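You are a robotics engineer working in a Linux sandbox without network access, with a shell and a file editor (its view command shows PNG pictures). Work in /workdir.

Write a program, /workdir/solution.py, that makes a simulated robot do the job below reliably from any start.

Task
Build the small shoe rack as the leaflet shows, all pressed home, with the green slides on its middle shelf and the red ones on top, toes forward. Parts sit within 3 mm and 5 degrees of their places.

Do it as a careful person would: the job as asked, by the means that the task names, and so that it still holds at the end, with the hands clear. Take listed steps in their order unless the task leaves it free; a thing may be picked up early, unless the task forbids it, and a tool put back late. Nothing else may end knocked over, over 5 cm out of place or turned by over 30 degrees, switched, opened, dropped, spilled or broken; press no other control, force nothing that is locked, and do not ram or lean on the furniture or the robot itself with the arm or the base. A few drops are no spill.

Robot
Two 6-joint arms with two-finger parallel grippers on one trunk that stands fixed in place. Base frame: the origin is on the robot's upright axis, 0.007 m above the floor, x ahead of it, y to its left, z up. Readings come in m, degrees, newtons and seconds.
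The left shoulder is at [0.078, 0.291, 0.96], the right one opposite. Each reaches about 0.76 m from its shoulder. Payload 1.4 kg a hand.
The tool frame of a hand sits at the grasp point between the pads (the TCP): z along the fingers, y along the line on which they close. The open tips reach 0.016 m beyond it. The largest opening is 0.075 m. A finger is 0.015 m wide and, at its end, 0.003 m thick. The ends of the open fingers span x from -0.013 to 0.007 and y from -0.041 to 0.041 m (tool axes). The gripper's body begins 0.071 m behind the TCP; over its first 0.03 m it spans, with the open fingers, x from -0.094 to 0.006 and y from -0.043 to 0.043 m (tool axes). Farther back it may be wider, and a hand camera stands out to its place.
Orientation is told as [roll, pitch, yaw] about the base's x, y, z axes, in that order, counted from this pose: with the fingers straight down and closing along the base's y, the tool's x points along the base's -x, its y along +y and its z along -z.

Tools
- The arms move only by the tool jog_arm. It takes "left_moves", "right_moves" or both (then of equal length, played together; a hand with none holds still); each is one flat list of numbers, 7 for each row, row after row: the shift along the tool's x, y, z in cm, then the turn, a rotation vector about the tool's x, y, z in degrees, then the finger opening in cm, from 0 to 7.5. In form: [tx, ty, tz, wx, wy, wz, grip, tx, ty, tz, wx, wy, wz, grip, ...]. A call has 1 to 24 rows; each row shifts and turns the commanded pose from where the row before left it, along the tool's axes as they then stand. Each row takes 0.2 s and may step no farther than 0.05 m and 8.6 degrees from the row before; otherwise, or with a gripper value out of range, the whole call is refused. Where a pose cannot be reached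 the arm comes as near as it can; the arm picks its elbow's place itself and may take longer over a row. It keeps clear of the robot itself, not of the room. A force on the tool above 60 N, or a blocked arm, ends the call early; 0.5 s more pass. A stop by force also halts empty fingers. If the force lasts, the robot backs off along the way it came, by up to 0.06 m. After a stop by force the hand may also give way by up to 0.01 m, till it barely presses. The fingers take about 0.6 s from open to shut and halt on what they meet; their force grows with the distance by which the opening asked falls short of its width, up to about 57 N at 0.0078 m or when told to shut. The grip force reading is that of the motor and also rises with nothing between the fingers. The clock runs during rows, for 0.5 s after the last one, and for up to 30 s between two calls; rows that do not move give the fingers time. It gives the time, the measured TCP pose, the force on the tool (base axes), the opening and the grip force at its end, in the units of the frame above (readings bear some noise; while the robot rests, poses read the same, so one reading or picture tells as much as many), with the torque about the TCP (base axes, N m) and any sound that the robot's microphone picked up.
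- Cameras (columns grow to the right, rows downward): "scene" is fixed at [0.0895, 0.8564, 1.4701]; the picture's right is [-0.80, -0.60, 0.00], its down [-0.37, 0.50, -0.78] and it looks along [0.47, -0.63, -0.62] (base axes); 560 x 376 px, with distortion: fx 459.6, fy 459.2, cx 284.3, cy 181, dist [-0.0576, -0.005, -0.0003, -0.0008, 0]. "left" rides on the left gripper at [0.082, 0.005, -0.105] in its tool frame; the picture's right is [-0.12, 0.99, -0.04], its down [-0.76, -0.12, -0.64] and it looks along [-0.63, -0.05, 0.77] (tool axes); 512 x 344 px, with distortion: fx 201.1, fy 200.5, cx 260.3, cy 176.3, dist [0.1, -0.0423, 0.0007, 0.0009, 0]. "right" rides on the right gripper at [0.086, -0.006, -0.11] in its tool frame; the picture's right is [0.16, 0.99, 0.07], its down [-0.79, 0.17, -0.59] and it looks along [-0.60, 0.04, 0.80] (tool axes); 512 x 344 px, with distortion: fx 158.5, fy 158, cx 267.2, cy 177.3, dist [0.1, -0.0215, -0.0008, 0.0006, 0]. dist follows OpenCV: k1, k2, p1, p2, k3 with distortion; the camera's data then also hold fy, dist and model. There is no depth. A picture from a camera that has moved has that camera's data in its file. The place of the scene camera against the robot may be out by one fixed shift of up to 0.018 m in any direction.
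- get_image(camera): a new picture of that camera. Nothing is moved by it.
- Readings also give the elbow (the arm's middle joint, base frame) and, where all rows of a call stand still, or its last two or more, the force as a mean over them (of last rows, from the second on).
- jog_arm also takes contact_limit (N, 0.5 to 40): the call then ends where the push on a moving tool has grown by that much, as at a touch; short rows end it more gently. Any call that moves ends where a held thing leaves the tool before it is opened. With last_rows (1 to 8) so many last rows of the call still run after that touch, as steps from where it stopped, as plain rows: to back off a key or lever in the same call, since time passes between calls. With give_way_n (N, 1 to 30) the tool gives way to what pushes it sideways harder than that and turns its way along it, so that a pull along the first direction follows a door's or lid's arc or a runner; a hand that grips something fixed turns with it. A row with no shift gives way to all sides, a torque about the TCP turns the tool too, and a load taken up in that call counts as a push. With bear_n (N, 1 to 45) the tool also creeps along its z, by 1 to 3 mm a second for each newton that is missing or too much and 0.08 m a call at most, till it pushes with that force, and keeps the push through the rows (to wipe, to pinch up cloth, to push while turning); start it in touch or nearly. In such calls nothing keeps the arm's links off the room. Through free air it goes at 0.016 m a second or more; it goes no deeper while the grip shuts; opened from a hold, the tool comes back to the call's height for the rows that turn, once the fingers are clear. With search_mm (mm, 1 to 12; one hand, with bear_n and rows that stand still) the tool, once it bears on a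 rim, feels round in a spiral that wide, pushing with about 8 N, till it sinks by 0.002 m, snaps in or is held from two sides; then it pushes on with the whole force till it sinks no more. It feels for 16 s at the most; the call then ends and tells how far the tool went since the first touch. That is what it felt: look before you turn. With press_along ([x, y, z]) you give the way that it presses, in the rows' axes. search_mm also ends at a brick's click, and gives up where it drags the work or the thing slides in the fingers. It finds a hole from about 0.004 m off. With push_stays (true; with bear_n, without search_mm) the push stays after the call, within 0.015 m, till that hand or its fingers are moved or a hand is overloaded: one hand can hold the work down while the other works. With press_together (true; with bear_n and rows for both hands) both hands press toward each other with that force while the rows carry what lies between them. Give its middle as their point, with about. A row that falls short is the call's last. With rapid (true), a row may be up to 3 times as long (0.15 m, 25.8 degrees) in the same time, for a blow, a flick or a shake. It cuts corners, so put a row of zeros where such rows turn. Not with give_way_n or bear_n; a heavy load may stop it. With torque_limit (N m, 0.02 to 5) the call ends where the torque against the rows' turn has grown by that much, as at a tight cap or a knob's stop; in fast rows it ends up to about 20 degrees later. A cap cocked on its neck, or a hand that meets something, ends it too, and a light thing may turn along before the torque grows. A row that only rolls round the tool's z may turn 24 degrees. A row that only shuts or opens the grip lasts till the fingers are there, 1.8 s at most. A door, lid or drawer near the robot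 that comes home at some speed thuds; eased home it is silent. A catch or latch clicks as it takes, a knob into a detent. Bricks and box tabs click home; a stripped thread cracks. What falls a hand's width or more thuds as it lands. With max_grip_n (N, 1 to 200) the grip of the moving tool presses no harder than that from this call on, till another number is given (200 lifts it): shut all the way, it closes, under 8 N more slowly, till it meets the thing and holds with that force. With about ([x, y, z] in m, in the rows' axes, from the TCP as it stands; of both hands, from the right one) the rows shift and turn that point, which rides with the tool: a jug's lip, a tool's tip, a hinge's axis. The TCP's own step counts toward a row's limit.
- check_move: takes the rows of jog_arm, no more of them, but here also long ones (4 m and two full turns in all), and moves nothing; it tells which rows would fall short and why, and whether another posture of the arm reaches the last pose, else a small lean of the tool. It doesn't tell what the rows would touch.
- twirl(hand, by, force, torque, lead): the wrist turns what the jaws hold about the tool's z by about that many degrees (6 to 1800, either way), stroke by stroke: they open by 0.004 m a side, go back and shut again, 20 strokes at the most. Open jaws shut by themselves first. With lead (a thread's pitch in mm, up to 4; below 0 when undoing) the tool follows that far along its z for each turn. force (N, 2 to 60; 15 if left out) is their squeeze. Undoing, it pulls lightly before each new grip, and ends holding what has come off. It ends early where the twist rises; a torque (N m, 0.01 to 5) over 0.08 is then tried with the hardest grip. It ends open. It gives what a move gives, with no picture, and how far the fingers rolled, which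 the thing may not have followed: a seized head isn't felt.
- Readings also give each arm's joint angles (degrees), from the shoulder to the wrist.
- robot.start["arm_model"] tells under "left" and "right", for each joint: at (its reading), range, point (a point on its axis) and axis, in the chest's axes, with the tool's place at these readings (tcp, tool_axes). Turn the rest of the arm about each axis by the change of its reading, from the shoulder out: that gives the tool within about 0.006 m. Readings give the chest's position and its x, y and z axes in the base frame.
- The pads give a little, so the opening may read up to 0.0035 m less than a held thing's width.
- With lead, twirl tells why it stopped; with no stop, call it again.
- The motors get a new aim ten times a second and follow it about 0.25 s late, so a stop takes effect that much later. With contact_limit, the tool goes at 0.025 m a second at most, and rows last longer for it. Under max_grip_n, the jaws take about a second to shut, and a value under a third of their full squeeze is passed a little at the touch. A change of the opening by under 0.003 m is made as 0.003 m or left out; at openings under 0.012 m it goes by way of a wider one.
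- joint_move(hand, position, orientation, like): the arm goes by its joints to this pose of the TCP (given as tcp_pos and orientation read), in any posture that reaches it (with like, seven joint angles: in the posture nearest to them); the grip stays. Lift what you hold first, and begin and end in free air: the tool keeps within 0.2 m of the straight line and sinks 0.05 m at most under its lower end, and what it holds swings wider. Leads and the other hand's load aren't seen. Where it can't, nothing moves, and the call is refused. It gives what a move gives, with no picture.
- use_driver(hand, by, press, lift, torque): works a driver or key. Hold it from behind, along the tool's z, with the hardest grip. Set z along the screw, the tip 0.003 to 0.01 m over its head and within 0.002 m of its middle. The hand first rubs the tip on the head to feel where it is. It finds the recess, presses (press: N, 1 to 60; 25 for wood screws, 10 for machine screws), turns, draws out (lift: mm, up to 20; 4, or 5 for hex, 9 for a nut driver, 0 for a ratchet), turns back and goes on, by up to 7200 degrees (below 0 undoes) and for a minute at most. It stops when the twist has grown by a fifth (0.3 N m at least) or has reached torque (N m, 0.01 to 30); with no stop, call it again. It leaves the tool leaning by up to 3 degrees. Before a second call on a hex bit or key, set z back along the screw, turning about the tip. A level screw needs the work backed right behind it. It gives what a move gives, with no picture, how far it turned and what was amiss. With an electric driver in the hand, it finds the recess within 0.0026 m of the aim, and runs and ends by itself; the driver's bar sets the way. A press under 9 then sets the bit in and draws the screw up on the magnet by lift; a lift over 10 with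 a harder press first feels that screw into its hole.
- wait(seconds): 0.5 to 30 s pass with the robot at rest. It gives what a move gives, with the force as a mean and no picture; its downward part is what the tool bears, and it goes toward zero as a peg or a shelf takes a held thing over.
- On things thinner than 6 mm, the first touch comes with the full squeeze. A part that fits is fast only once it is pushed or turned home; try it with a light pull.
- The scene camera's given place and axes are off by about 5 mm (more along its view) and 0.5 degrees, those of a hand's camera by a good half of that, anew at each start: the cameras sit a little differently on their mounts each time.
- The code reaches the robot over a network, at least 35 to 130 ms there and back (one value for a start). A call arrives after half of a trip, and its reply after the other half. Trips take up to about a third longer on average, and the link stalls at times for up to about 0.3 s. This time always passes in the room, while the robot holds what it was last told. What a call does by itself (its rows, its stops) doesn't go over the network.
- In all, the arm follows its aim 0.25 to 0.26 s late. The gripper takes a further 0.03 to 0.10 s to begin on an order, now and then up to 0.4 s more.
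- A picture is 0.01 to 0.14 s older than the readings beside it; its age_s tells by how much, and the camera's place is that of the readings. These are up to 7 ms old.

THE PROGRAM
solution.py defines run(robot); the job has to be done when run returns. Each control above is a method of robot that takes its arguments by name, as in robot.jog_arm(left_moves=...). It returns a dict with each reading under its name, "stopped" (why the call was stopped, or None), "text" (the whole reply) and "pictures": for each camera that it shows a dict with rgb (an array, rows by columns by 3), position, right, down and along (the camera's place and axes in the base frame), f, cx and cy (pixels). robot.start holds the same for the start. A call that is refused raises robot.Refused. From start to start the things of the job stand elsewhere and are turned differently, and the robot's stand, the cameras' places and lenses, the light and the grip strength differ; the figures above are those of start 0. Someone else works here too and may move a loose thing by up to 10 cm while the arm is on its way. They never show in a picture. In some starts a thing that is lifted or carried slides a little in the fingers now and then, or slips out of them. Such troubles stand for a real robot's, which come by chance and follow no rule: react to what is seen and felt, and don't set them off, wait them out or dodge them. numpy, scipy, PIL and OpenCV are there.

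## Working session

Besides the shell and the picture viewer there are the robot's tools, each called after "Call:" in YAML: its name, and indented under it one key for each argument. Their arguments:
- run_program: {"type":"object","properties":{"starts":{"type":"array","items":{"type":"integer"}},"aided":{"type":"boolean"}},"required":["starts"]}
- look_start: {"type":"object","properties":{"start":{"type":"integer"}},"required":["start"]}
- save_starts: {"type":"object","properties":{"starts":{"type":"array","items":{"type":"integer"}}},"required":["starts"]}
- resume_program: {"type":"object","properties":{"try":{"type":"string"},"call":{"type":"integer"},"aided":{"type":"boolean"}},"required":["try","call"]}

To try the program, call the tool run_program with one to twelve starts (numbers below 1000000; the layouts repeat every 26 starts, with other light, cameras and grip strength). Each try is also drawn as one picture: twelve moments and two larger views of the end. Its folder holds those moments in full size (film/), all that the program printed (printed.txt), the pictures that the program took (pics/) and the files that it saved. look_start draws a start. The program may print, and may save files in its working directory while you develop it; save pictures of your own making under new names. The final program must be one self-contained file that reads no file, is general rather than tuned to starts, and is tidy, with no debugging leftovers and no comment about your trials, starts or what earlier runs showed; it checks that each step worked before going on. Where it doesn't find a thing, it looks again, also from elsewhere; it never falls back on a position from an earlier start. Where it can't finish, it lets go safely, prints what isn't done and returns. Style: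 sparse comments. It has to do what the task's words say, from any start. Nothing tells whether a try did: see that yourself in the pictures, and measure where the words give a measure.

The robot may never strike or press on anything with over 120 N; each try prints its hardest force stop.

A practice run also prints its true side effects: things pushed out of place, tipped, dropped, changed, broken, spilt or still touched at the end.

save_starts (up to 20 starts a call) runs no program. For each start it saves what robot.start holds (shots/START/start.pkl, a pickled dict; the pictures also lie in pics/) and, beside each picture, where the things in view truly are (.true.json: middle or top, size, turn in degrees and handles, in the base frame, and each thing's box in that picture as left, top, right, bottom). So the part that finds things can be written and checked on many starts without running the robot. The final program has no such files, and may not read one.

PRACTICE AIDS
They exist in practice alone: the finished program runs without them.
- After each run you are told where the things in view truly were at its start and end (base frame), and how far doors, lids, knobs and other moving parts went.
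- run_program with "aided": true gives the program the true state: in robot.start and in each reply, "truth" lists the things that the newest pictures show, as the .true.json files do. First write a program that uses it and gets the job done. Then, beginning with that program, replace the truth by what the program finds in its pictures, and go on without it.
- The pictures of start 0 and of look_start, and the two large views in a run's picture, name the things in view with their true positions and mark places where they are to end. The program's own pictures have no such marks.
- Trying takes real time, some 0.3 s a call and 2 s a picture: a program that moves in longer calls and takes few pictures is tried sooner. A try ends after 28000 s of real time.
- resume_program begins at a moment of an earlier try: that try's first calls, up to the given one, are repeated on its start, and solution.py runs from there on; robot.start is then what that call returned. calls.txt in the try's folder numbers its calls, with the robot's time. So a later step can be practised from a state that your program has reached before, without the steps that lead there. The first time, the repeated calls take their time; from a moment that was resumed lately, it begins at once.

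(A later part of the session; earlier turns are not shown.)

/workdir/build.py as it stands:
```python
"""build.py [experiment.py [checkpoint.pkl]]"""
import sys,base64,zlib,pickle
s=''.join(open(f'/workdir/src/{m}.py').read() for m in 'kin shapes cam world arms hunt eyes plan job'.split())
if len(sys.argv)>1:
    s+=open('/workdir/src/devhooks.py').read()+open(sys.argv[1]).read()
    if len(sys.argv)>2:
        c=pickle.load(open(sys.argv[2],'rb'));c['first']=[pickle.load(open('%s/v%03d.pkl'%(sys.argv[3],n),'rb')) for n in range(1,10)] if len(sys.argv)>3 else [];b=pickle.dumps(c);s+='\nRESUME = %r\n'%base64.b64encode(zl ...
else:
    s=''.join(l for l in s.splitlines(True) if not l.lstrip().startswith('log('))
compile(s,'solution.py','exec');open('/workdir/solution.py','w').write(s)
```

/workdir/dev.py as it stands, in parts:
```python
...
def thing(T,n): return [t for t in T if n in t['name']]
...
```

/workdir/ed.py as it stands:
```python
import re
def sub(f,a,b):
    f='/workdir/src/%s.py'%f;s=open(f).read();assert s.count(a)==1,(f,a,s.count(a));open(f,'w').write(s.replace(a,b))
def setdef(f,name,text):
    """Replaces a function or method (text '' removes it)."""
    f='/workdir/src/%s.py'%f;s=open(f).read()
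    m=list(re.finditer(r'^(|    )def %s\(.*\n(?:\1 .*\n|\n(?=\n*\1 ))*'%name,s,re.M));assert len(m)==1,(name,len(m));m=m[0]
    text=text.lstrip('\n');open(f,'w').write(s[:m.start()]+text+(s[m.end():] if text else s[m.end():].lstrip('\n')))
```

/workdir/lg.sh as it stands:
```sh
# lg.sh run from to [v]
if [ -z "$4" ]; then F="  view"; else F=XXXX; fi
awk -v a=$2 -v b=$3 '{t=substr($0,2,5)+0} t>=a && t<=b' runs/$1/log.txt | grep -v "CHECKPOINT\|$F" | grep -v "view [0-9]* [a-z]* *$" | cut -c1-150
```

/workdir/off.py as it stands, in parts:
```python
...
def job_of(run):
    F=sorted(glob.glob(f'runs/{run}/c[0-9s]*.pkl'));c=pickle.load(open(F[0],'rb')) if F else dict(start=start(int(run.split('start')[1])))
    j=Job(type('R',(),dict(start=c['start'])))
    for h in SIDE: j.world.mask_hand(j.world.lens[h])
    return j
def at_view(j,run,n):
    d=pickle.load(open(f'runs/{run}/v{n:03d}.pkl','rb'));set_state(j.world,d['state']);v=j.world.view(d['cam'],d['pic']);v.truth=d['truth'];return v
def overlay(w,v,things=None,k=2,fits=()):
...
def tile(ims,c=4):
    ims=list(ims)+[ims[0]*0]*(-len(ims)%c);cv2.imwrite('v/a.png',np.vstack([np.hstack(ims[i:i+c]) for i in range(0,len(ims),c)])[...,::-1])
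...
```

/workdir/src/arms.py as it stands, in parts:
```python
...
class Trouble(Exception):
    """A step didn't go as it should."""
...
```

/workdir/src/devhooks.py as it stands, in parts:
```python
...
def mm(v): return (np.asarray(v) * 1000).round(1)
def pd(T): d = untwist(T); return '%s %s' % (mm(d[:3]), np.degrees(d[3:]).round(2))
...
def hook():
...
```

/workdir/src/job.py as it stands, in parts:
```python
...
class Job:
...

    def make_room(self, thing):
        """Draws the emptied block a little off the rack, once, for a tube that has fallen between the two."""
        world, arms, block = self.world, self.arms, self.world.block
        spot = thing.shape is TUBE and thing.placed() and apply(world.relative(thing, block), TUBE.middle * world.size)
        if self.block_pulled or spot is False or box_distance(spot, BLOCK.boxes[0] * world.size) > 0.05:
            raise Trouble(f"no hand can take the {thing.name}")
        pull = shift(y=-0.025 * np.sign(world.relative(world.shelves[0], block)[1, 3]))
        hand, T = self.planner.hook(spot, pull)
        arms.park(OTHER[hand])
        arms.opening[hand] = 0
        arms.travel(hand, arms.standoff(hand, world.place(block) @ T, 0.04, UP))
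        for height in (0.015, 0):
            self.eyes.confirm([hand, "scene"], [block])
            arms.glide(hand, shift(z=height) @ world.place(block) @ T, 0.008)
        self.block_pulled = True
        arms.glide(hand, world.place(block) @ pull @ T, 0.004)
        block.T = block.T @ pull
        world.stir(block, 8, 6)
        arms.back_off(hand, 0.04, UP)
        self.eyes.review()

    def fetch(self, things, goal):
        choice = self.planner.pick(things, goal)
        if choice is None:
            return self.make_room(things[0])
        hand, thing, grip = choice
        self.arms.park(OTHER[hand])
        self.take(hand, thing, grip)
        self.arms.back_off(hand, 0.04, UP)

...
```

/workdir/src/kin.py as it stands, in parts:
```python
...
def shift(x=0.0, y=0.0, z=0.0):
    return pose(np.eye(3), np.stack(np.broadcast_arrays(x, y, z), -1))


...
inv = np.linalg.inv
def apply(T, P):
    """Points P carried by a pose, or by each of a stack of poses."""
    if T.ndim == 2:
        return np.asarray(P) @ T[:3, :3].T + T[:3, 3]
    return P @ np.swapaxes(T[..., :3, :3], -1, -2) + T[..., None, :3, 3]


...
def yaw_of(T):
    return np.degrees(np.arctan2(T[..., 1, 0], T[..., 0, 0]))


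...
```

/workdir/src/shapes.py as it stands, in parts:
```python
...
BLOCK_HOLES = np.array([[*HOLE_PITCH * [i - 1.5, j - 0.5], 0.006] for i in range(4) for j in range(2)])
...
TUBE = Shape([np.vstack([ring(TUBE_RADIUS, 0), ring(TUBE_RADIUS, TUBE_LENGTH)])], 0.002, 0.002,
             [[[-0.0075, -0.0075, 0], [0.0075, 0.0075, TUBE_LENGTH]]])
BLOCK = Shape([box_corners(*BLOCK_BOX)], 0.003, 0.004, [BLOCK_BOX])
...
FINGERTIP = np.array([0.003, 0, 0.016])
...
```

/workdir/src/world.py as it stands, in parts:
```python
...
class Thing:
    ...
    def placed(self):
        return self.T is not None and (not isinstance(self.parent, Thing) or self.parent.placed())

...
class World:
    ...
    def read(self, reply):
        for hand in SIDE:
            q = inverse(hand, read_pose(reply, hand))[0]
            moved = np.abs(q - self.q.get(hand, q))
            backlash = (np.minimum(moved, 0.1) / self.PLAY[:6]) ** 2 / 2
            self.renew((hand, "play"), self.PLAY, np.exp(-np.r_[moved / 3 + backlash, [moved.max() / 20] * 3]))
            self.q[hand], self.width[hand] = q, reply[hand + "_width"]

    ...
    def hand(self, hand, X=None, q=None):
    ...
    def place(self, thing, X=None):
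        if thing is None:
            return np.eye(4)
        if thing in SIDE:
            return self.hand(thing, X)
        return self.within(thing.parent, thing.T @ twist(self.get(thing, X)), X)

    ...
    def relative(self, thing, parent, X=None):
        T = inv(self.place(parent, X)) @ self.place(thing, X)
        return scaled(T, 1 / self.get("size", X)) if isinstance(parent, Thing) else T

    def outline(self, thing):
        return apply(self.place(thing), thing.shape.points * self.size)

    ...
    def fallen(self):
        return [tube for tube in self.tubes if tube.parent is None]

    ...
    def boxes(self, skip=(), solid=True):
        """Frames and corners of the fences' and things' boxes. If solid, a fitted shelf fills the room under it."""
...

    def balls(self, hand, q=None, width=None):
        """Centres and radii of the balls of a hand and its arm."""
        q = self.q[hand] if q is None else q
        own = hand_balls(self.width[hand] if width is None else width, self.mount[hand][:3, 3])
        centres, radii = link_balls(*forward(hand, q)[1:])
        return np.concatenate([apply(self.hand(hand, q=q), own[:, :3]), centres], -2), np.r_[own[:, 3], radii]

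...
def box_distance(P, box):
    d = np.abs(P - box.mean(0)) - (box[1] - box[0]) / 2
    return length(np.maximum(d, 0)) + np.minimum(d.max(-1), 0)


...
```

```bash
cd /workdir && sh lg.sh 062_start9 0 2000 | grep -v "slip\|seen"; python - <<'E'
exec(open('off.py').read())
last=None
for f in sorted(glob.glob('runs/062_start9/v*.pkl')):
    b=[(u['centre'],u['yaw']) for u in pickle.load(open(f,'rb'))['truth'] if 'block' in u['name']]
    if b and b!=last: print(f[-7:],b);last=b
run='062_start9';j=job_of(run);w=j.world;at_view(j,run,4);B=w.place(w.block)
for h,name,a0,q0,a1,q1,p,f,t in pickle.load(open('runs/062_start9/moves.pkl','rb'))[:7]:
    print(h,name,mm(apply(inv(B)@w.hand(h,q=q1),FINGERTIP)),mm(apply(inv(B)@w.hand(h,q=a1),FINGERTIP)),f,(inv(B)@w.hand(h,q=q1))[:3,2])
E
```

```text
[    0 #588] STEP 10 a tube on the cream shelf
[    0 #588] > make_room tube12
[  834 #598] > review
[  865 #625] > hunt tube12 
[  865 #625] hunt 0.479837478398102 [ 0.3647 -0.0105  0.7613] 89.28300065531944
[  865 #625] > watch left  
[  887 #628] > watch right  
[  894 #631] hunt 0.4957447554875536 [ 0.3643 -0.0116  0.7611] 89.82589008336112
[  894 #631] > take left tube12 tilt 102
[  918 #640] grip miss [ 1.   3.  -2.5] [-0.61 -0.08  0.58] nudge 0.0 21.6
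[  922 #642] width 0.0158 0.01655293949871858
[  932 #649] > watch right  
[  955 #670] after pressing [[0.9 0.4 1.7]]
[  958 #671] > watch right  
[  973 #688] landed beside
[  983 #700] landed beside
[ 1008 #726] landed beside
[ 1016 #735] landed beside
[ 1022 #739] > watch right  
[ 1033 #750] landed beside
[ 1053 #769] after pressing [[-0.5 -2.1  2.2]]
[ 1053 #769] > release left
[ 1066 #774] push right 27.04393986670098 [0.003 0.    0.016]
[ 1073 #780] push miss [ 0.2 -0.6  0.5] [-0.02  0.21  0.35]
[ 1080 #784] ROBOT None ['heard: snap']
[ 1084 #787] > draw_back
[ 1085 #788] > release right
001.pkl [([0.335, 0.068, 0.759], 71.0)]
014.pkl [([0.324, 0.07, 0.759], 68.0)]
right travel [-380.7  -66.6  284.6] [-381.2  -64.2  284.1] [-1.4  0.   0. ] [ 0.1559 -0.4569 -0.8758]
left travel [-37.8  32.3  57.7] [-41.2  30.3  58.3] [-0.9  1.   0.8] [-0.4675  0.0008 -0.884 ]
left glide [-41.5  30.4  34.6] [-43.8  30.4  34.8] [0.4 0.5 1.1] [-0.4736  0.0008 -0.8807]
left glide [-41.7  30.1  19.3] [-41.5  29.5  19.2] [0.4 0.3 1.9] [-0.4736 -0.0002 -0.8807]
left glide [-42.6  47.9  21. ] [-41.6  52.9  22.4] [ 2.1 -0.2 -0.5] [-0.4747 -0.0311 -0.8796]
left glide [-42.   47.1  61. ] [-42.5  47.4  63.8] [ 0.8  0.6 -1.9] [-0.4745 -0.0325 -0.8797]
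left travel [292.3  60.1 284.5] [292.6  62.8 285.1] [-2.  -0.8 -1.1] [ 0.0703 -0.4071 -0.9107]
```

```bash
cd /workdir && python - <<'E'
exec(open('off.py').read())
run='062_start9';j=job_of(run);w=j.world
for n in (1,3,5):
    v=at_view(j,run,n);print(n,w.size,mm(w.place(w.block)[:3,3]),yaw_of(w.place(w.block)),mm(apply(inv(w.place(w.block))@w.hand('left'),FINGERTIP)),mm(apply(w.hand('left'),FINGERTIP)))
v=at_view(j,run,3);h,T=j.planner.hook(np.array([-.066,-.06,.013]),shift(y=.025));print(h,mm(apply(T,FINGERTIP)),BLOCK_HOLES[:4])
tile([overlay(w,v,[w.block])],1)
E
```

```text
1 1.034576538228029 [333.   68.9 750.2] 70.93765856105067 [295.4  68.2 286.2] [ 365.   370.3 1036.4]
3 1.034576538228029 [333.   68.9 750.2] 70.93765856105067 [295.4  68.2 286.2] [ 365.   370.3 1036.4]
5 1.0323789742144045 [331.1  70.1 748.7] 71.03036282854436 [113.9 -38.7 314.5] [ 404.4  165.3 1063.2]Traceback (most recent call last):
  File "<stdin>", line 5, in <module>
  File "src/plan.py", line 142, in hook
    raise Trouble("no hand can move the block")
Trouble: no hand can move the block
```

View /workdir/v/a.png

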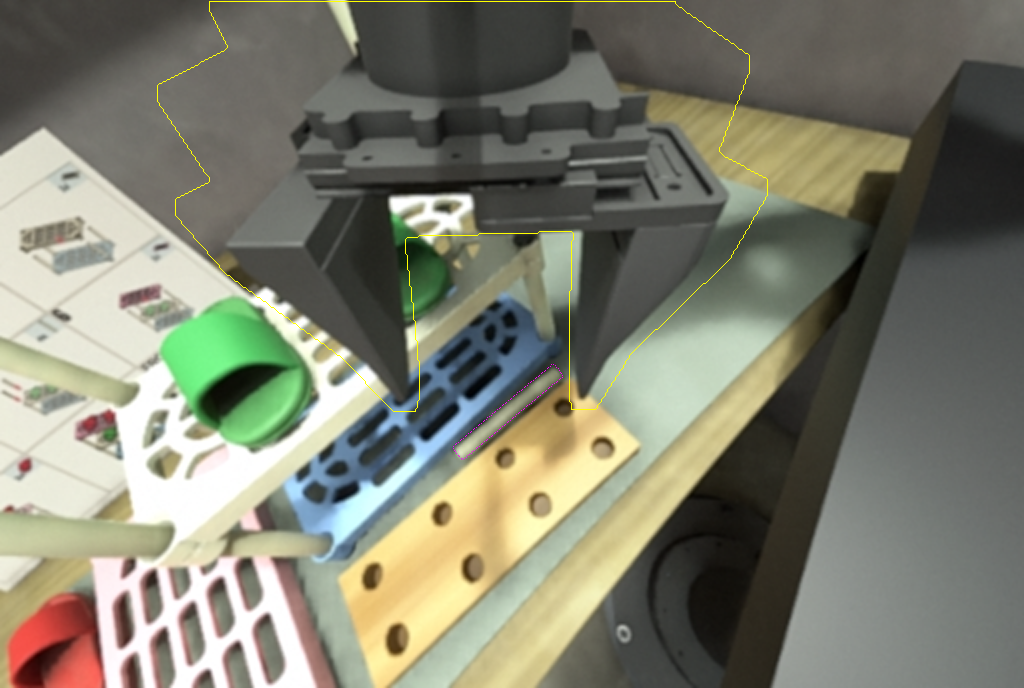

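```bash
cd /workdir && python - <<'E'
exec(open('off.py').read())
run='062_start9';j=job_of(run);w=j.world;at_view(j,run,13);B=w.place(w.block)
for h,name,a0,q0,a1,q1,p,f,t in pickle.load(open('runs/062_start9/moves.pkl','rb'))[1:6]:
    print(h,name,mm(apply(inv(B)@w.hand(h,q=q1),FINGERTIP)),mm(apply(inv(B)@w.hand(h,q=a1),FINGERTIP)),f)
at_view(j,run,31);print(pd(inv(B)@w.place(w.block)))
E
```

```text
left travel [-32.7  26.2  58. ] [-36.2  24.1  58.5] [-0.9  1.   0.8]
left glide [-36.5  24.   34.7] [-38.8  23.9  34.9] [0.4 0.5 1.1]
left glide [-36.7  23.6  19.3] [-36.6  23.   19.2] [0.4 0.3 1.9]
left glide [-37.8  41.2  20.7] [-36.8  46.3  22.2] [ 2.1 -0.2 -0.5]
left glide [-37.1  40.8  61. ] [-37.6  41.1  63.9] [ 0.8  0.6 -1.9]
[-1.6 11.5  0.4] [ 0.19 -0.07 -2.53]
```

```bash
cd /workdir && python - <<'E'
from ed import *
sub('job','''    def make_room(self, thing):
        """Draws the emptied block a little off the rack, once, for a tube that has fallen between the two."""
        world, arms, block = self.world, self.arms, self.world.block
        spot = thing.shape is TUBE and thing.placed() and apply(world.relative(thing, block), TUBE.middle * world.size)
        if self.block_pulled or spot is False or box_distance(spot, BLOCK.boxes[0] * world.size) > 0.05:
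            raise Trouble(f"no hand can take the {thing.name}")
        pull = shift(y=-0.025 * np.sign(world.relative(world.shelves[0], block)[1, 3]))
        hand, T = self.planner.hook(spot, pull)
''','''    def make_room(self, tube):
        """Draws the emptied block a little off the rack, for a tube that has fallen between the two."""
        world, arms, block = self.world, self.arms, self.world.block
        pull = shift(y=-0.035 * np.sign(world.relative(world.shelves[0], block)[1, 3]))
        hand, T = self.planner.hook(apply(world.relative(tube, block), TUBE.middle * world.size), pull)
''')
sub('job','''        if choice is None:
            return self.make_room(things[0])
''','''        if choice is None:
            if self.block_pulled or not self.world.wedged(things[0]):
                raise Trouble(f"no hand can take the {things[0].name}")
            return self.make_room(things[0])
''')
sub('world','''    def balls(self, hand, q=None, width=None):''','''    def wedged(self, thing):
        """Whether a thing is a fallen tube that lies by the block, on the rack's side."""
        if thing not in self.fallen() or not thing.placed():
            return False
        P = apply(inv(self.place(self.block)), self.outline(thing))
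        inward = P[:, 1].mean() * self.relative(self.shelves[0], self.block)[1, 3] > 0
        return inward and box_distance(P, BLOCK.boxes[0] * self.size).min() < 0.035

    def balls(self, hand, q=None, width=None):''')
E
for s in 0 4; do grep -v "  view" runs/060_start$s/log.txt | grep -B3 "ROBOT stopped" | cut -c1-90; done; python build.py x5.py; rm -rf runs/059*/v*.pkl runs/059*/o*.jpg runs/059*/pics runs/060_start[0234567]/{v*.pkl,o*.jpg,pics}; tar czf old/src15.tgz src *.py *.sh
```

```text
[  247 #185] > take right cream shelf2 tilt 45
[  254 #194] grip miss [-2.9  0.9 -1.7] [-0.02 -0.32 -0.11] nudge 0.0 30.0
[  258 #196] width 0.0062 0.007679743897535333
[  267 #198] ROBOT stopped in row 5 (right hand): the held thing left the tool; the comman
--
[ 1166 #857] width 0.0375 0.05378703101897995
[ 1168 #858] > put_down right 
[ 1185 #861] slip [-0.8 -0.2 -0.8] [-0.32  0.07 -0.96]
[ 1187 #861] ROBOT stopped in row 6 (right hand): the held thing left the tool; the comman
[ 1295 #954] grip miss [ 2.2  0.2 -0.4] [ 0.02  0.13 -0.05] nudge 0.0 75.0
[ 1300 #956] width 0.0405 0.05624013347157232
[ 1302 #957] > put_down left 
[ 1307 #957] ROBOT stopped in row 8 (left hand): the held thing left the tool; the command
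```

Call:
run_program:
  starts: [8,10,11,12,13,14,15,16]
  aided: true

```text
start 8: the simulator could not run this start; take another

start 10: the simulator could not run this start; take another

start 11: the simulator could not run this start; take another

start 12: the simulator could not run this start; take another

start 13: the simulator could not run this start; take another

start 14: the simulator could not run this start; take another

start 15: the simulator could not run this start; take another

start 16: the simulator could not run this start; take another
```

```bash
cd /workdir; ls -la solution.py; ls runs | tail -4; free -m | head -2; df -h . | tail -1; ps aux --sort=-rss | head -4 | cut -c1-150
```

```text
-rw-r--r-- 1 agent agent 132994 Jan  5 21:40 solution.py
063_start14
063_start15
063_start16
063_start8
               total        used        free      shared  buff/cache   available
Mem:            3983         369        3100          13         770        3614
/dev/vda        252G  7.6G   74G  10% /
USER       PID %CPU %MEM    VSZ   RSS TTY      STAT START   TIME COMMAND
root         1  1.2  0.3  65776 13416 ?        S<Ll 18:39   2:30 /process_api --firecracker-init --addr 0.0.0.0:2024 --max-ws-buffer-size 32768 --bloc
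agent    13193  0.0  0.1   7112  4196 ?        R    21:58   0:00 ps aux --sort=-rss
```

Call:
run_program:
  starts: [34,36,37,38,39,40,41,42]
  aided: true

```text
start 34: the program ran to its end; ended at 1109 s after 866 calls; force stops 0; side effects: none; picture: runs/064_start34/film.png
truly, at the start (base frame, m): small blue shelf middle [0.487, -0.007, 0.773], turned -110.0 degrees; small green slide middle [0.414, -0.359, 0.783], turned 169.0 degrees; small green slide middle [0.63, 0.378, 0.783], turned -152.0 degrees; small red slide middle [0.276, -0.337, 0.783], turned 143.0 degrees; small red slide middle [0.442, 0.423, 0.783], turned 172.0 degrees; small cream shelf middle [0.394, -0.234, 0.773], turned -14.0 degrees; small pink shelf middle [0.473, 0.272, 0.773], turned 166.0 degrees; short tube middle [0.344, -0.04, 0.825], turned 144.0 degrees; short tube middle [0.299, -0.03, 0.825], turned -85.0 degrees; short tube middle [0.358, 0.025, 0.825], turned 127.0 degrees; short tube middle [0.313, 0.035, 0.825], turned -105.0 degrees; short tube middle [0.372, 0.091, 0.825], turned 32.0 degrees; short tube middle [0.327, 0.1, 0.825], turned 140.0 degrees; short tube middle [0.386, 0.156, 0.825], turned 168.0 degrees; short tube middle [0.341, 0.166, 0.825], turned 29.0 degrees; tube block middle [0.342, 0.063, 0.771], turned 78.0 degrees
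truly, at the end (base frame, m): small blue shelf middle [0.491, -0.009, 0.773], turned -110.0 degrees; small green slide middle [0.473, -0.059, 0.936], turned 161.0 degrees; small green slide middle [0.509, 0.042, 0.936], turned 161.0 degrees; small red slide middle [0.472, -0.057, 1.06], turned 160.0 degrees; small red slide middle [0.508, 0.042, 1.06], turned 161.0 degrees; small cream shelf middle [0.491, -0.009, 0.897], turned 70.0 degrees; small pink shelf middle [0.491, -0.009, 1.022], turned 70.0 degrees; short tube middle [0.591, 0.095, 0.837], turned -89.0 degrees; short tube middle [0.39, -0.113, 0.837], turned -33.0 degrees; short tube middle [0.503, -0.153, 0.837], turned 164.0 degrees; short tube middle [0.479, 0.135, 0.837], turned -158.0 degrees; short tube middle [0.503, -0.153, 0.961], turned -6.0 degrees; short tube middle [0.591, 0.095, 0.961], turned -167.0 degrees; short tube middle [0.39, -0.113, 0.961], turned -32.0 degrees; short tube middle [0.478, 0.135, 0.961], turned 112.0 degrees
DONE
['test drop cream shelf 164 mm', 'test drop tube 57 mm', 'test drop red slide 43 mm']
cpu 170 MB 548

start 36: the program ran to its end; ended at 767 s after 404 calls; force stops 1, the hardest at 66 N; side effects: none; picture: runs/064_start36/film.png
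truly, at the start (base frame, m): small blue shelf middle [0.468, 0.098, 0.774], turned -85.0 degrees; small green slide middle [0.499, -0.275, 0.784], turned -175.0 degrees; small green slide middle [0.454, 0.47, 0.784], turned -155.0 degrees; small red slide middle [0.303, -0.326, 0.784], turned 33.0 degrees; small red slide middle [0.213, 0.483, 0.784], turned 88.0 degrees; small cream shelf middle [0.399, 0.325, 0.774], turned -175.0 degrees; small pink shelf middle [0.441, -0.164, 0.774], turned -173.0 degrees; short tube middle [0.342, -0.021, 0.828], turned 21.0 degrees; short tube middle [0.294, -0.024, 0.828], turned 21.0 degrees; short tube middle [0.338, 0.048, 0.828], turned -86.0 degrees; short tube middle [0.291, 0.046, 0.828], turned 67.0 degrees; short tube middle [0.335, 0.118, 0.828], turned 107.0 degrees; short tube middle [0.287, 0.116, 0.828], turned -39.0 degrees; short tube middle [0.331, 0.188, 0.828], turned 170.0 degrees; short tube middle [0.283, 0.185, 0.828], turned -171.0 degrees; tube block middle [0.313, 0.082, 0.772], turned 93.0 degrees
truly, at the end (base frame, m): small blue shelf middle [0.471, 0.096, 0.774], turned -85.0 degrees; small green slide middle [0.499, -0.275, 0.784], turned -175.0 degrees; small green slide middle [0.454, 0.47, 0.784], turned -155.0 degrees; small red slide middle [0.303, -0.326, 0.784], turned 33.0 degrees; small red slide middle [0.213, 0.483, 0.784], turned 88.0 degrees; small cream shelf middle [0.399, 0.325, 0.774], turned -175.0 degrees; small pink shelf middle [0.441, -0.164, 0.774], turned -173.0 degrees; short tube middle [0.343, -0.022, 0.828], turned 20.0 degrees; short tube middle [0.295, -0.024, 0.828], turned 21.0 degrees; short tube middle [0.34, 0.048, 0.828], turned -87.0 degrees;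 short tube middle [0.292, 0.046, 0.828], turned 66.0 degrees; short tube middle [0.38, 0.123, 0.767], turned -174.0 degrees; short tube middle [0.289, 0.116, 0.828], turned -39.0 degrees; short tube middle [0.546, -0.036, 0.84], turned -113.0 degrees; short tube middle [0.522, 0.238, 0.84], turned -64.0 degrees
FAILED at 2 Trouble('the tube has moved')
['test drop tube 71 mm', 'the tube has moved', 'the tube has moved', 'the tube has moved', 'the tube has moved', 'a move ended early: stopped in row 8 (left hand): ', 'the tube has moved']
cpu 278 MB 706

start 37: the program ran to its end; ended at 1201 s after 910 calls; force stops 0; side effects: none; picture: runs/064_start37/film.png
truly, at the start (base frame, m): small blue shelf middle [0.473, 0.004, 0.766], turned -92.0 degrees; small green slide middle [0.37, 0.43, 0.776], turned -173.0 degrees; small green slide middle [0.514, 0.412, 0.776], turned 6.0 degrees; small red slide middle [0.286, -0.363, 0.776], turned -8.0 degrees; small red slide middle [0.52, -0.381, 0.776], turned 3.0 degrees; small cream shelf middle [0.429, 0.285, 0.766], turned 175.0 degrees; small pink shelf middle [0.378, -0.234, 0.766], turned 180.0 degrees; short tube middle [0.298, -0.066, 0.82], turned -98.0 degrees; short tube middle [0.252, -0.054, 0.82], turned 123.0 degrees; short tube middle [0.315, 0.001, 0.82], turned 134.0 degrees; short tube middle [0.269, 0.013, 0.82], turned -48.0 degrees; short tube middle [0.332, 0.068, 0.82], turned 84.0 degrees; short tube middle [0.286, 0.08, 0.82], turned 126.0 degrees; short tube middle [0.349, 0.135, 0.82], turned -159.0 degrees; short tube middle [0.303, 0.147, 0.82], turned 28.0 degrees; tube block middle [0.301, 0.04, 0.764], turned 76.0 degrees
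truly, at the end (base frame, m): small blue shelf middle [0.479, 0.001, 0.766], turned -92.0 degrees; small green slide middle [0.481, 0.057, 0.934], turned 179.0 degrees; small green slide middle [0.476, -0.054, 0.934], turned 178.0 degrees; small red slide middle [0.478, -0.053, 1.063], turned 179.0 degrees; small red slide middle [0.481, 0.058, 1.063], turned 178.0 degrees; small cream shelf middle [0.479, 0.001, 0.895], turned 88.0 degrees; small pink shelf middle [0.479, 0.001, 1.023], turned -92.0 degrees; short tube middle [0.422, 0.14, 0.96], turned 121.0 degrees; short tube middle [0.412, -0.133, 0.96], turned 61.0 degrees; short tube middle [0.536, -0.137, 0.96], turned 101.0 degrees; short tube middle [0.413, -0.133, 0.832], turned -83.0 degrees; short tube middle [0.421, 0.14, 0.832], turned 49.0 degrees; short tube middle [0.546, 0.136, 0.96], turned -146.0 degrees; short tube middle [0.537, -0.137, 0.832], turned -176.0 degrees; short tube middle [0.546, 0.136, 0.832], turned 114.0 degrees
DONE
['test drop tube 82 mm', 'test drop pink shelf 123 mm', 'test drop red slide 18 mm']
cpu 191 MB 523

start 38: the program ran to its end; ended at 1365 s after 1047 calls; force stops 0; side effects: none; picture: runs/064_start38/film.png
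truly, at the start (base frame, m): small blue shelf middle [0.505, -0.05, 0.774], turned -76.0 degrees; small green slide middle [0.634, -0.411, 0.784], turned 55.0 degrees; small green slide middle [0.482, -0.449, 0.784], turned 34.0 degrees; small red slide middle [0.431, 0.323, 0.784], turned -170.0 degrees; small red slide middle [0.258, 0.293, 0.784], turned -157.0 degrees; small cream shelf middle [0.392, 0.182, 0.774], turned 14.0 degrees; small pink shelf middle [0.454, -0.314, 0.768], turned -163.0 degrees; short tube middle [0.417, -0.184, 0.83], turned 152.0 degrees; short tube middle [0.37, -0.2, 0.83], turned 111.0 degrees; short tube middle [0.394, -0.115, 0.83], turned 26.0 degrees; short tube middle [0.347, -0.132, 0.83], turned -2.0 degrees; short tube middle [0.37, -0.047, 0.83], turned 22.0 degrees; short tube middle [0.323, -0.063, 0.83], turned 29.0 degrees; short tube middle [0.346, 0.022, 0.83], turned 3.0 degrees; short tube middle [0.299, 0.006, 0.83], turned -32.0 degrees; tube block middle [0.358, -0.089, 0.772], turned 109.0 degrees
truly, at the end (base frame, m): small blue shelf middle [0.501, -0.052, 0.774], turned -75.0 degrees; small green slide middle [0.515, -0.108, 0.95], turned -165.0 degrees; small green slide middle [0.484, 0.004, 0.95], turned -165.0 degrees; small red slide middle [0.486, 0.004, 1.085], turned -166.0 degrees; small red slide middle [0.516, -0.109, 1.085], turned -165.0 degrees; small cream shelf middle [0.501, -0.052, 0.909], turned -75.0 degrees; small pink shelf middle [0.501, -0.052, 1.044], turned -76.0 degrees; short tube middle [0.402, 0.07, 0.978], turned -122.0 degrees; short tube middle [0.599, -0.174, 0.978], turned 92.0 degrees; short tube middle [0.528, 0.103, 0.978], turned 91.0 degrees; short tube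 middle [0.473, -0.207, 0.978], turned -82.0 degrees; short tube middle [0.473, -0.207, 0.843], turned 3.0 degrees; short tube middle [0.402, 0.07, 0.843], turned 55.0 degrees; short tube middle [0.599, -0.174, 0.843], turned -107.0 degrees; short tube middle [0.528, 0.103, 0.843], turned 98.0 degrees; tube block middle [0.363, -0.088, 0.772], turned 110.0 degrees
DONE
['test drop cream shelf 107 mm', 'test drop tube 209 mm', 'the green slide lies off its place', 'test drop red slide 30 mm']
cpu 215 MB 633

start 39: the program ran to its end; ended at 1326 s after 1002 calls; force stops 0; side effects: none; picture: runs/064_start39/film.png
truly, at the start (base frame, m): small blue shelf middle [0.532, -0.005, 0.774], turned -103.0 degrees; small green slide middle [0.495, 0.393, 0.785], turned -4.0 degrees; small green slide middle [0.644, 0.363, 0.785], turned 0.0 degrees; small red slide middle [0.291, -0.343, 0.785], turned -26.0 degrees; small red slide middle [0.462, -0.393, 0.785], turned -14.0 degrees; small cream shelf middle [0.526, 0.25, 0.774], turned 167.0 degrees; small pink shelf middle [0.407, -0.245, 0.774], turned 164.0 degrees; short tube middle [0.362, -0.072, 0.829], turned 126.0 degrees; short tube middle [0.315, -0.06, 0.829], turned -171.0 degrees; short tube middle [0.379, -0.003, 0.829], turned 29.0 degrees; short tube middle [0.332, 0.009, 0.829], turned -159.0 degrees; short tube middle [0.396, 0.066, 0.829], turned 130.0 degrees; short tube middle [0.349, 0.077, 0.829], turned -121.0 degrees; short tube middle [0.413, 0.135, 0.829], turned -142.0 degrees; short tube middle [0.365, 0.146, 0.829], turned -45.0 degrees; tube block middle [0.364, 0.037, 0.772], turned 76.0 degrees
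truly, at the end (base frame, m): small blue shelf middle [0.531, -0.006, 0.774], turned -103.0 degrees; small green slide middle [0.544, 0.049, 0.947], turned 168.0 degrees; small green slide middle [0.518, -0.061, 0.947], turned 167.0 degrees; small red slide middle [0.517, -0.061, 1.078], turned 169.0 degrees; small red slide middle [0.543, 0.049, 1.078], turned 167.0 degrees; small cream shelf middle [0.531, -0.006, 0.906], turned 77.0 degrees; small pink shelf middle [0.531, -0.006, 1.038], turned -103.0 degrees; short tube middle [0.624, 0.116, 0.973], turned -156.0 degrees; short tube middle [0.563, -0.156, 0.973], turned 116.0 degrees; short tube middle [0.439, -0.128, 0.973], turned -30.0 degrees; short tube middle [0.439, -0.128, 0.842], turned -173.0 degrees; short tube middle [0.499, 0.144, 0.842], turned 115.0 degrees; short tube middle [0.5, 0.144, 0.973], turned -44.0 degrees; short tube middle [0.563, -0.156, 0.842], turned 113.0 degrees; short tube middle [0.623, 0.116, 0.842], turned -94.0 degrees
DONE
['test drop tube 84 mm', 'test drop cream shelf 117 mm', 'the green slide lies off its place', 'test drop green slide 30 mm']
cpu 206 MB 448

start 40: the program ran to its end; ended at 1195 s after 895 calls; force stops 0; side effects: none; picture: runs/064_start40/film.png
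truly, at the start (base frame, m): small blue shelf middle [0.536, -0.182, 0.772], turned -91.0 degrees; small green slide middle [0.58, -0.578, 0.783], turned -20.0 degrees; small green slide middle [0.591, 0.212, 0.783], turned -174.0 degrees; small red slide middle [0.403, 0.236, 0.783], turned 169.0 degrees; small red slide middle [0.402, -0.574, 0.783], turned 170.0 degrees; small cream shelf middle [0.477, -0.439, 0.772], turned -1.0 degrees; small pink shelf middle [0.48, 0.083, 0.772], turned 177.0 degrees; short tube middle [0.403, -0.294, 0.83], turned 143.0 degrees; short tube middle [0.352, -0.293, 0.83], turned -86.0 degrees; short tube middle [0.403, -0.219, 0.83], turned 77.0 degrees; short tube middle [0.352, -0.219, 0.83], turned 82.0 degrees; short tube middle [0.403, -0.144, 0.83], turned -158.0 degrees; short tube middle [0.352, -0.144, 0.83], turned 32.0 degrees; short tube middle [0.403, -0.069, 0.83], turned -9.0 degrees; short tube middle [0.352, -0.069, 0.83], turned 22.0 degrees; tube block middle [0.377, -0.181, 0.77], turned 90.0 degrees
truly, at the end (base frame, m): small blue shelf middle [0.529, -0.18, 0.772], turned -92.0 degrees; small green slide middle [0.528, -0.239, 0.954], turned 179.0 degrees; small green slide middle [0.53, -0.119, 0.954], turned 178.0 degrees; small red slide middle [0.527, -0.238, 1.093], turned 180.0 degrees; small red slide middle [0.531, -0.119, 1.093], turned 178.0 degrees; small cream shelf middle [0.529, -0.18, 0.911], turned -92.0 degrees; small pink shelf middle [0.529, -0.18, 1.05], turned 89.0 degrees; short tube middle [0.592, -0.329, 0.843], turned 156.0 degrees; short tube middle [0.6, -0.034, 0.843], turned -67.0 degrees; short tube middle [0.466, -0.031, 0.843], turned 117.0 degrees; short tube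 middle [0.458, -0.325, 0.843], turned 113.0 degrees; short tube middle [0.466, -0.031, 0.982], turned -156.0 degrees; short tube middle [0.592, -0.329, 0.982], turned -48.0 degrees; short tube middle [0.458, -0.325, 0.982], turned -28.0 degrees; short tube middle [0.6, -0.034, 0.982], turned 53.0 degrees; tube block middle [0.38, -0.181, 0.77], turned 90.0 degrees
DONE
['test drop tube 83 mm', 'test drop cream shelf 105 mm', 'test drop green slide 39 mm']
cpu 178 MB 458

start 41: the program ran to its end; ended at 1332 s after 957 calls; force stops 0; side effects: none; picture: runs/064_start41/film.png
truly, at the start (base frame, m): small blue shelf middle [0.54, 0.143, 0.757], turned -91.0 degrees; small green slide middle [0.342, 0.513, 0.766], turned -111.0 degrees; small green slide middle [0.394, -0.256, 0.766], turned -133.0 degrees; small red slide middle [0.513, 0.558, 0.766], turned -10.0 degrees; small red slide middle [0.562, -0.245, 0.766], turned -10.0 degrees; small cream shelf middle [0.495, -0.107, 0.757], turned -2.0 degrees; small pink shelf middle [0.447, 0.367, 0.757], turned -163.0 degrees; short tube middle [0.381, 0.03, 0.807], turned 103.0 degrees; short tube middle [0.336, 0.026, 0.807], turned -60.0 degrees; short tube middle [0.375, 0.095, 0.807], turned -6.0 degrees; short tube middle [0.33, 0.091, 0.807], turned -130.0 degrees; short tube middle [0.369, 0.16, 0.807], turned -28.0 degrees; short tube middle [0.324, 0.156, 0.807], turned 136.0 degrees; short tube middle [0.363, 0.225, 0.807], turned 82.0 degrees; short tube middle [0.319, 0.221, 0.807], turned -91.0 degrees; tube block middle [0.35, 0.125, 0.755], turned 95.0 degrees
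truly, at the end (base frame, m): small blue shelf middle [0.544, 0.138, 0.757], turned -90.0 degrees; small green slide middle [0.546, 0.086, 0.916], turned -179.0 degrees; small green slide middle [0.543, 0.189, 0.916], turned -180.0 degrees; small red slide middle [0.545, 0.087, 1.037], turned -179.0 degrees; small red slide middle [0.543, 0.189, 1.037], turned -180.0 degrees; small cream shelf middle [0.544, 0.138, 0.878], turned 91.0 degrees; small pink shelf middle [0.544, 0.138, 0.999], turned 90.0 degrees; short tube middle [0.604, 0.01, 0.819], turned -141.0 degrees; short tube middle [0.602, 0.267, 0.94], turned 175.0 degrees; short tube middle [0.602, 0.267, 0.819], turned 94.0 degrees; short tube middle [0.487, 0.009, 0.819], turned -89.0 degrees; short tube middle [0.485, 0.266, 0.819], turned -2.0 degrees; short tube middle [0.604, 0.01, 0.94], turned 177.0 degrees; short tube middle [0.485, 0.266, 0.94], turned 167.0 degrees; short tube middle [0.487, 0.009, 0.94], turned -81.0 degrees; tube block middle [0.354, 0.124, 0.755], turned 95.0 degrees
DONE
['test drop tube 153 mm', 'a move ended early: stopped in row 5 (left hand): ', 'test drop pink shelf 52 mm', 'test drop red slide 33 mm', 'the red slide lies off its place']
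cpu 249 MB 503

start 42: the program ran to its end; ended at 2043 s after 1001 calls; force stops 0; side effects: none; picture: runs/064_start42/film.png
truly, at the start (base frame, m): small blue shelf middle [0.502, -0.034, 0.773], turned -99.0 degrees; small green slide middle [0.371, 0.358, 0.783], turned -164.0 degrees; small green slide middle [0.377, -0.418, 0.783], turned -160.0 degrees; small red slide middle [0.514, 0.371, 0.783], turned -170.0 degrees; small red slide middle [0.513, -0.41, 0.783], turned -175.0 degrees; small cream shelf middle [0.454, 0.208, 0.773], turned 177.0 degrees; small pink shelf middle [0.442, -0.291, 0.773], turned -177.0 degrees; short tube middle [0.338, -0.153, 0.824], turned 118.0 degrees; short tube middle [0.293, -0.147, 0.824], turned 150.0 degrees; short tube middle [0.347, -0.088, 0.824], turned 60.0 degrees; short tube middle [0.303, -0.082, 0.824], turned 57.0 degrees; short tube middle [0.356, -0.023, 0.824], turned 167.0 degrees; short tube middle [0.312, -0.016, 0.824], turned -151.0 degrees; short tube middle [0.366, 0.042, 0.824], turned -37.0 degrees; short tube middle [0.321, 0.049, 0.824], turned 80.0 degrees; tube block middle [0.33, -0.052, 0.771], turned 82.0 degrees
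truly, at the end (base frame, m): small blue shelf middle [0.505, -0.037, 0.773], turned -98.0 degrees; small green slide middle [0.511, 0.017, 0.933], turned 172.0 degrees; small green slide middle [0.497, -0.09, 0.933], turned 171.0 degrees; small red slide middle [0.514, 0.371, 0.783], turned -170.0 degrees; small red slide middle [0.513, -0.41, 0.783], turned -175.0 degrees; small cream shelf middle [0.505, -0.037, 0.896], turned 82.0 degrees; small pink shelf middle [0.442, -0.291, 0.773], turned -177.0 degrees; short tube middle [0.465, 0.1, 0.958], turned 179.0 degrees; short tube middle [0.545, -0.173, 0.958], turned 105.0 degrees; short tube middle [0.428, -0.156, 0.836], turned 90.0 degrees; short tube middle [0.581, 0.083, 0.958], turned 101.0 degrees; short tube middle [0.545, -0.173, 0.836], turned 78.0 degrees; short tube middle [0.581, 0.083, 0.836], turned 23.0 degrees; short tube middle [0.465, 0.1, 0.836], turned 51.0 degrees; tube block middle [0.331, -0.052, 0.771], turned 82.0 degrees; rack board middle [0.43, -0.032, 0.753], turned -90.0 degrees
FAILED at 10 Trouble("the tube isn't seen where it should be")
['test drop tube 91 mm', 'test drop cream shelf 74 mm', 'test drop green slide 28 mm', 'no hand can take the tube', "the tube isn't seen where it should be", "the tube isn't seen where it should be", 'the tube has moved', "the tube isn't seen where it should be", 'the tube has moved', 'no hand can take the tube']
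cpu 695 MB 686
```

```bash
cd /workdir && ls && ls runs | tail -20 && wc -l src/*.py
```

```text
build.py
dev.py
ed.py
lg.sh
mkc.py
mock.py
mock2.py
mock3.py
mockall.sh
mv.py
off.py
old
pics
ps.py
runs
sheet.py
shots
solution.py
src
start0
t1.py
t2.py
t3.py
t39.py
t4.py
t5.py
t51.py
t52.py
t6.py
t7.py
t8.py
tr.py
unused.py
v
x1.py
x2.py
x5.py
060_start8
060_start9
061_start9
062_start9
063_start10
063_start11
063_start12
063_start13
063_start14
063_start15
063_start16
063_start8
064_start34
064_start36
064_start37
064_start38
064_start39
064_start40
064_start41
064_start42
   255 src/arms.py
   175 src/cam.py
   106 src/devhooks.py
   260 src/eyes.py
   108 src/hunt.py
   386 src/job.py
   198 src/kin.py
   268 src/plan.py
   184 src/shapes.py
   535 src/world.py
  2475 total
```

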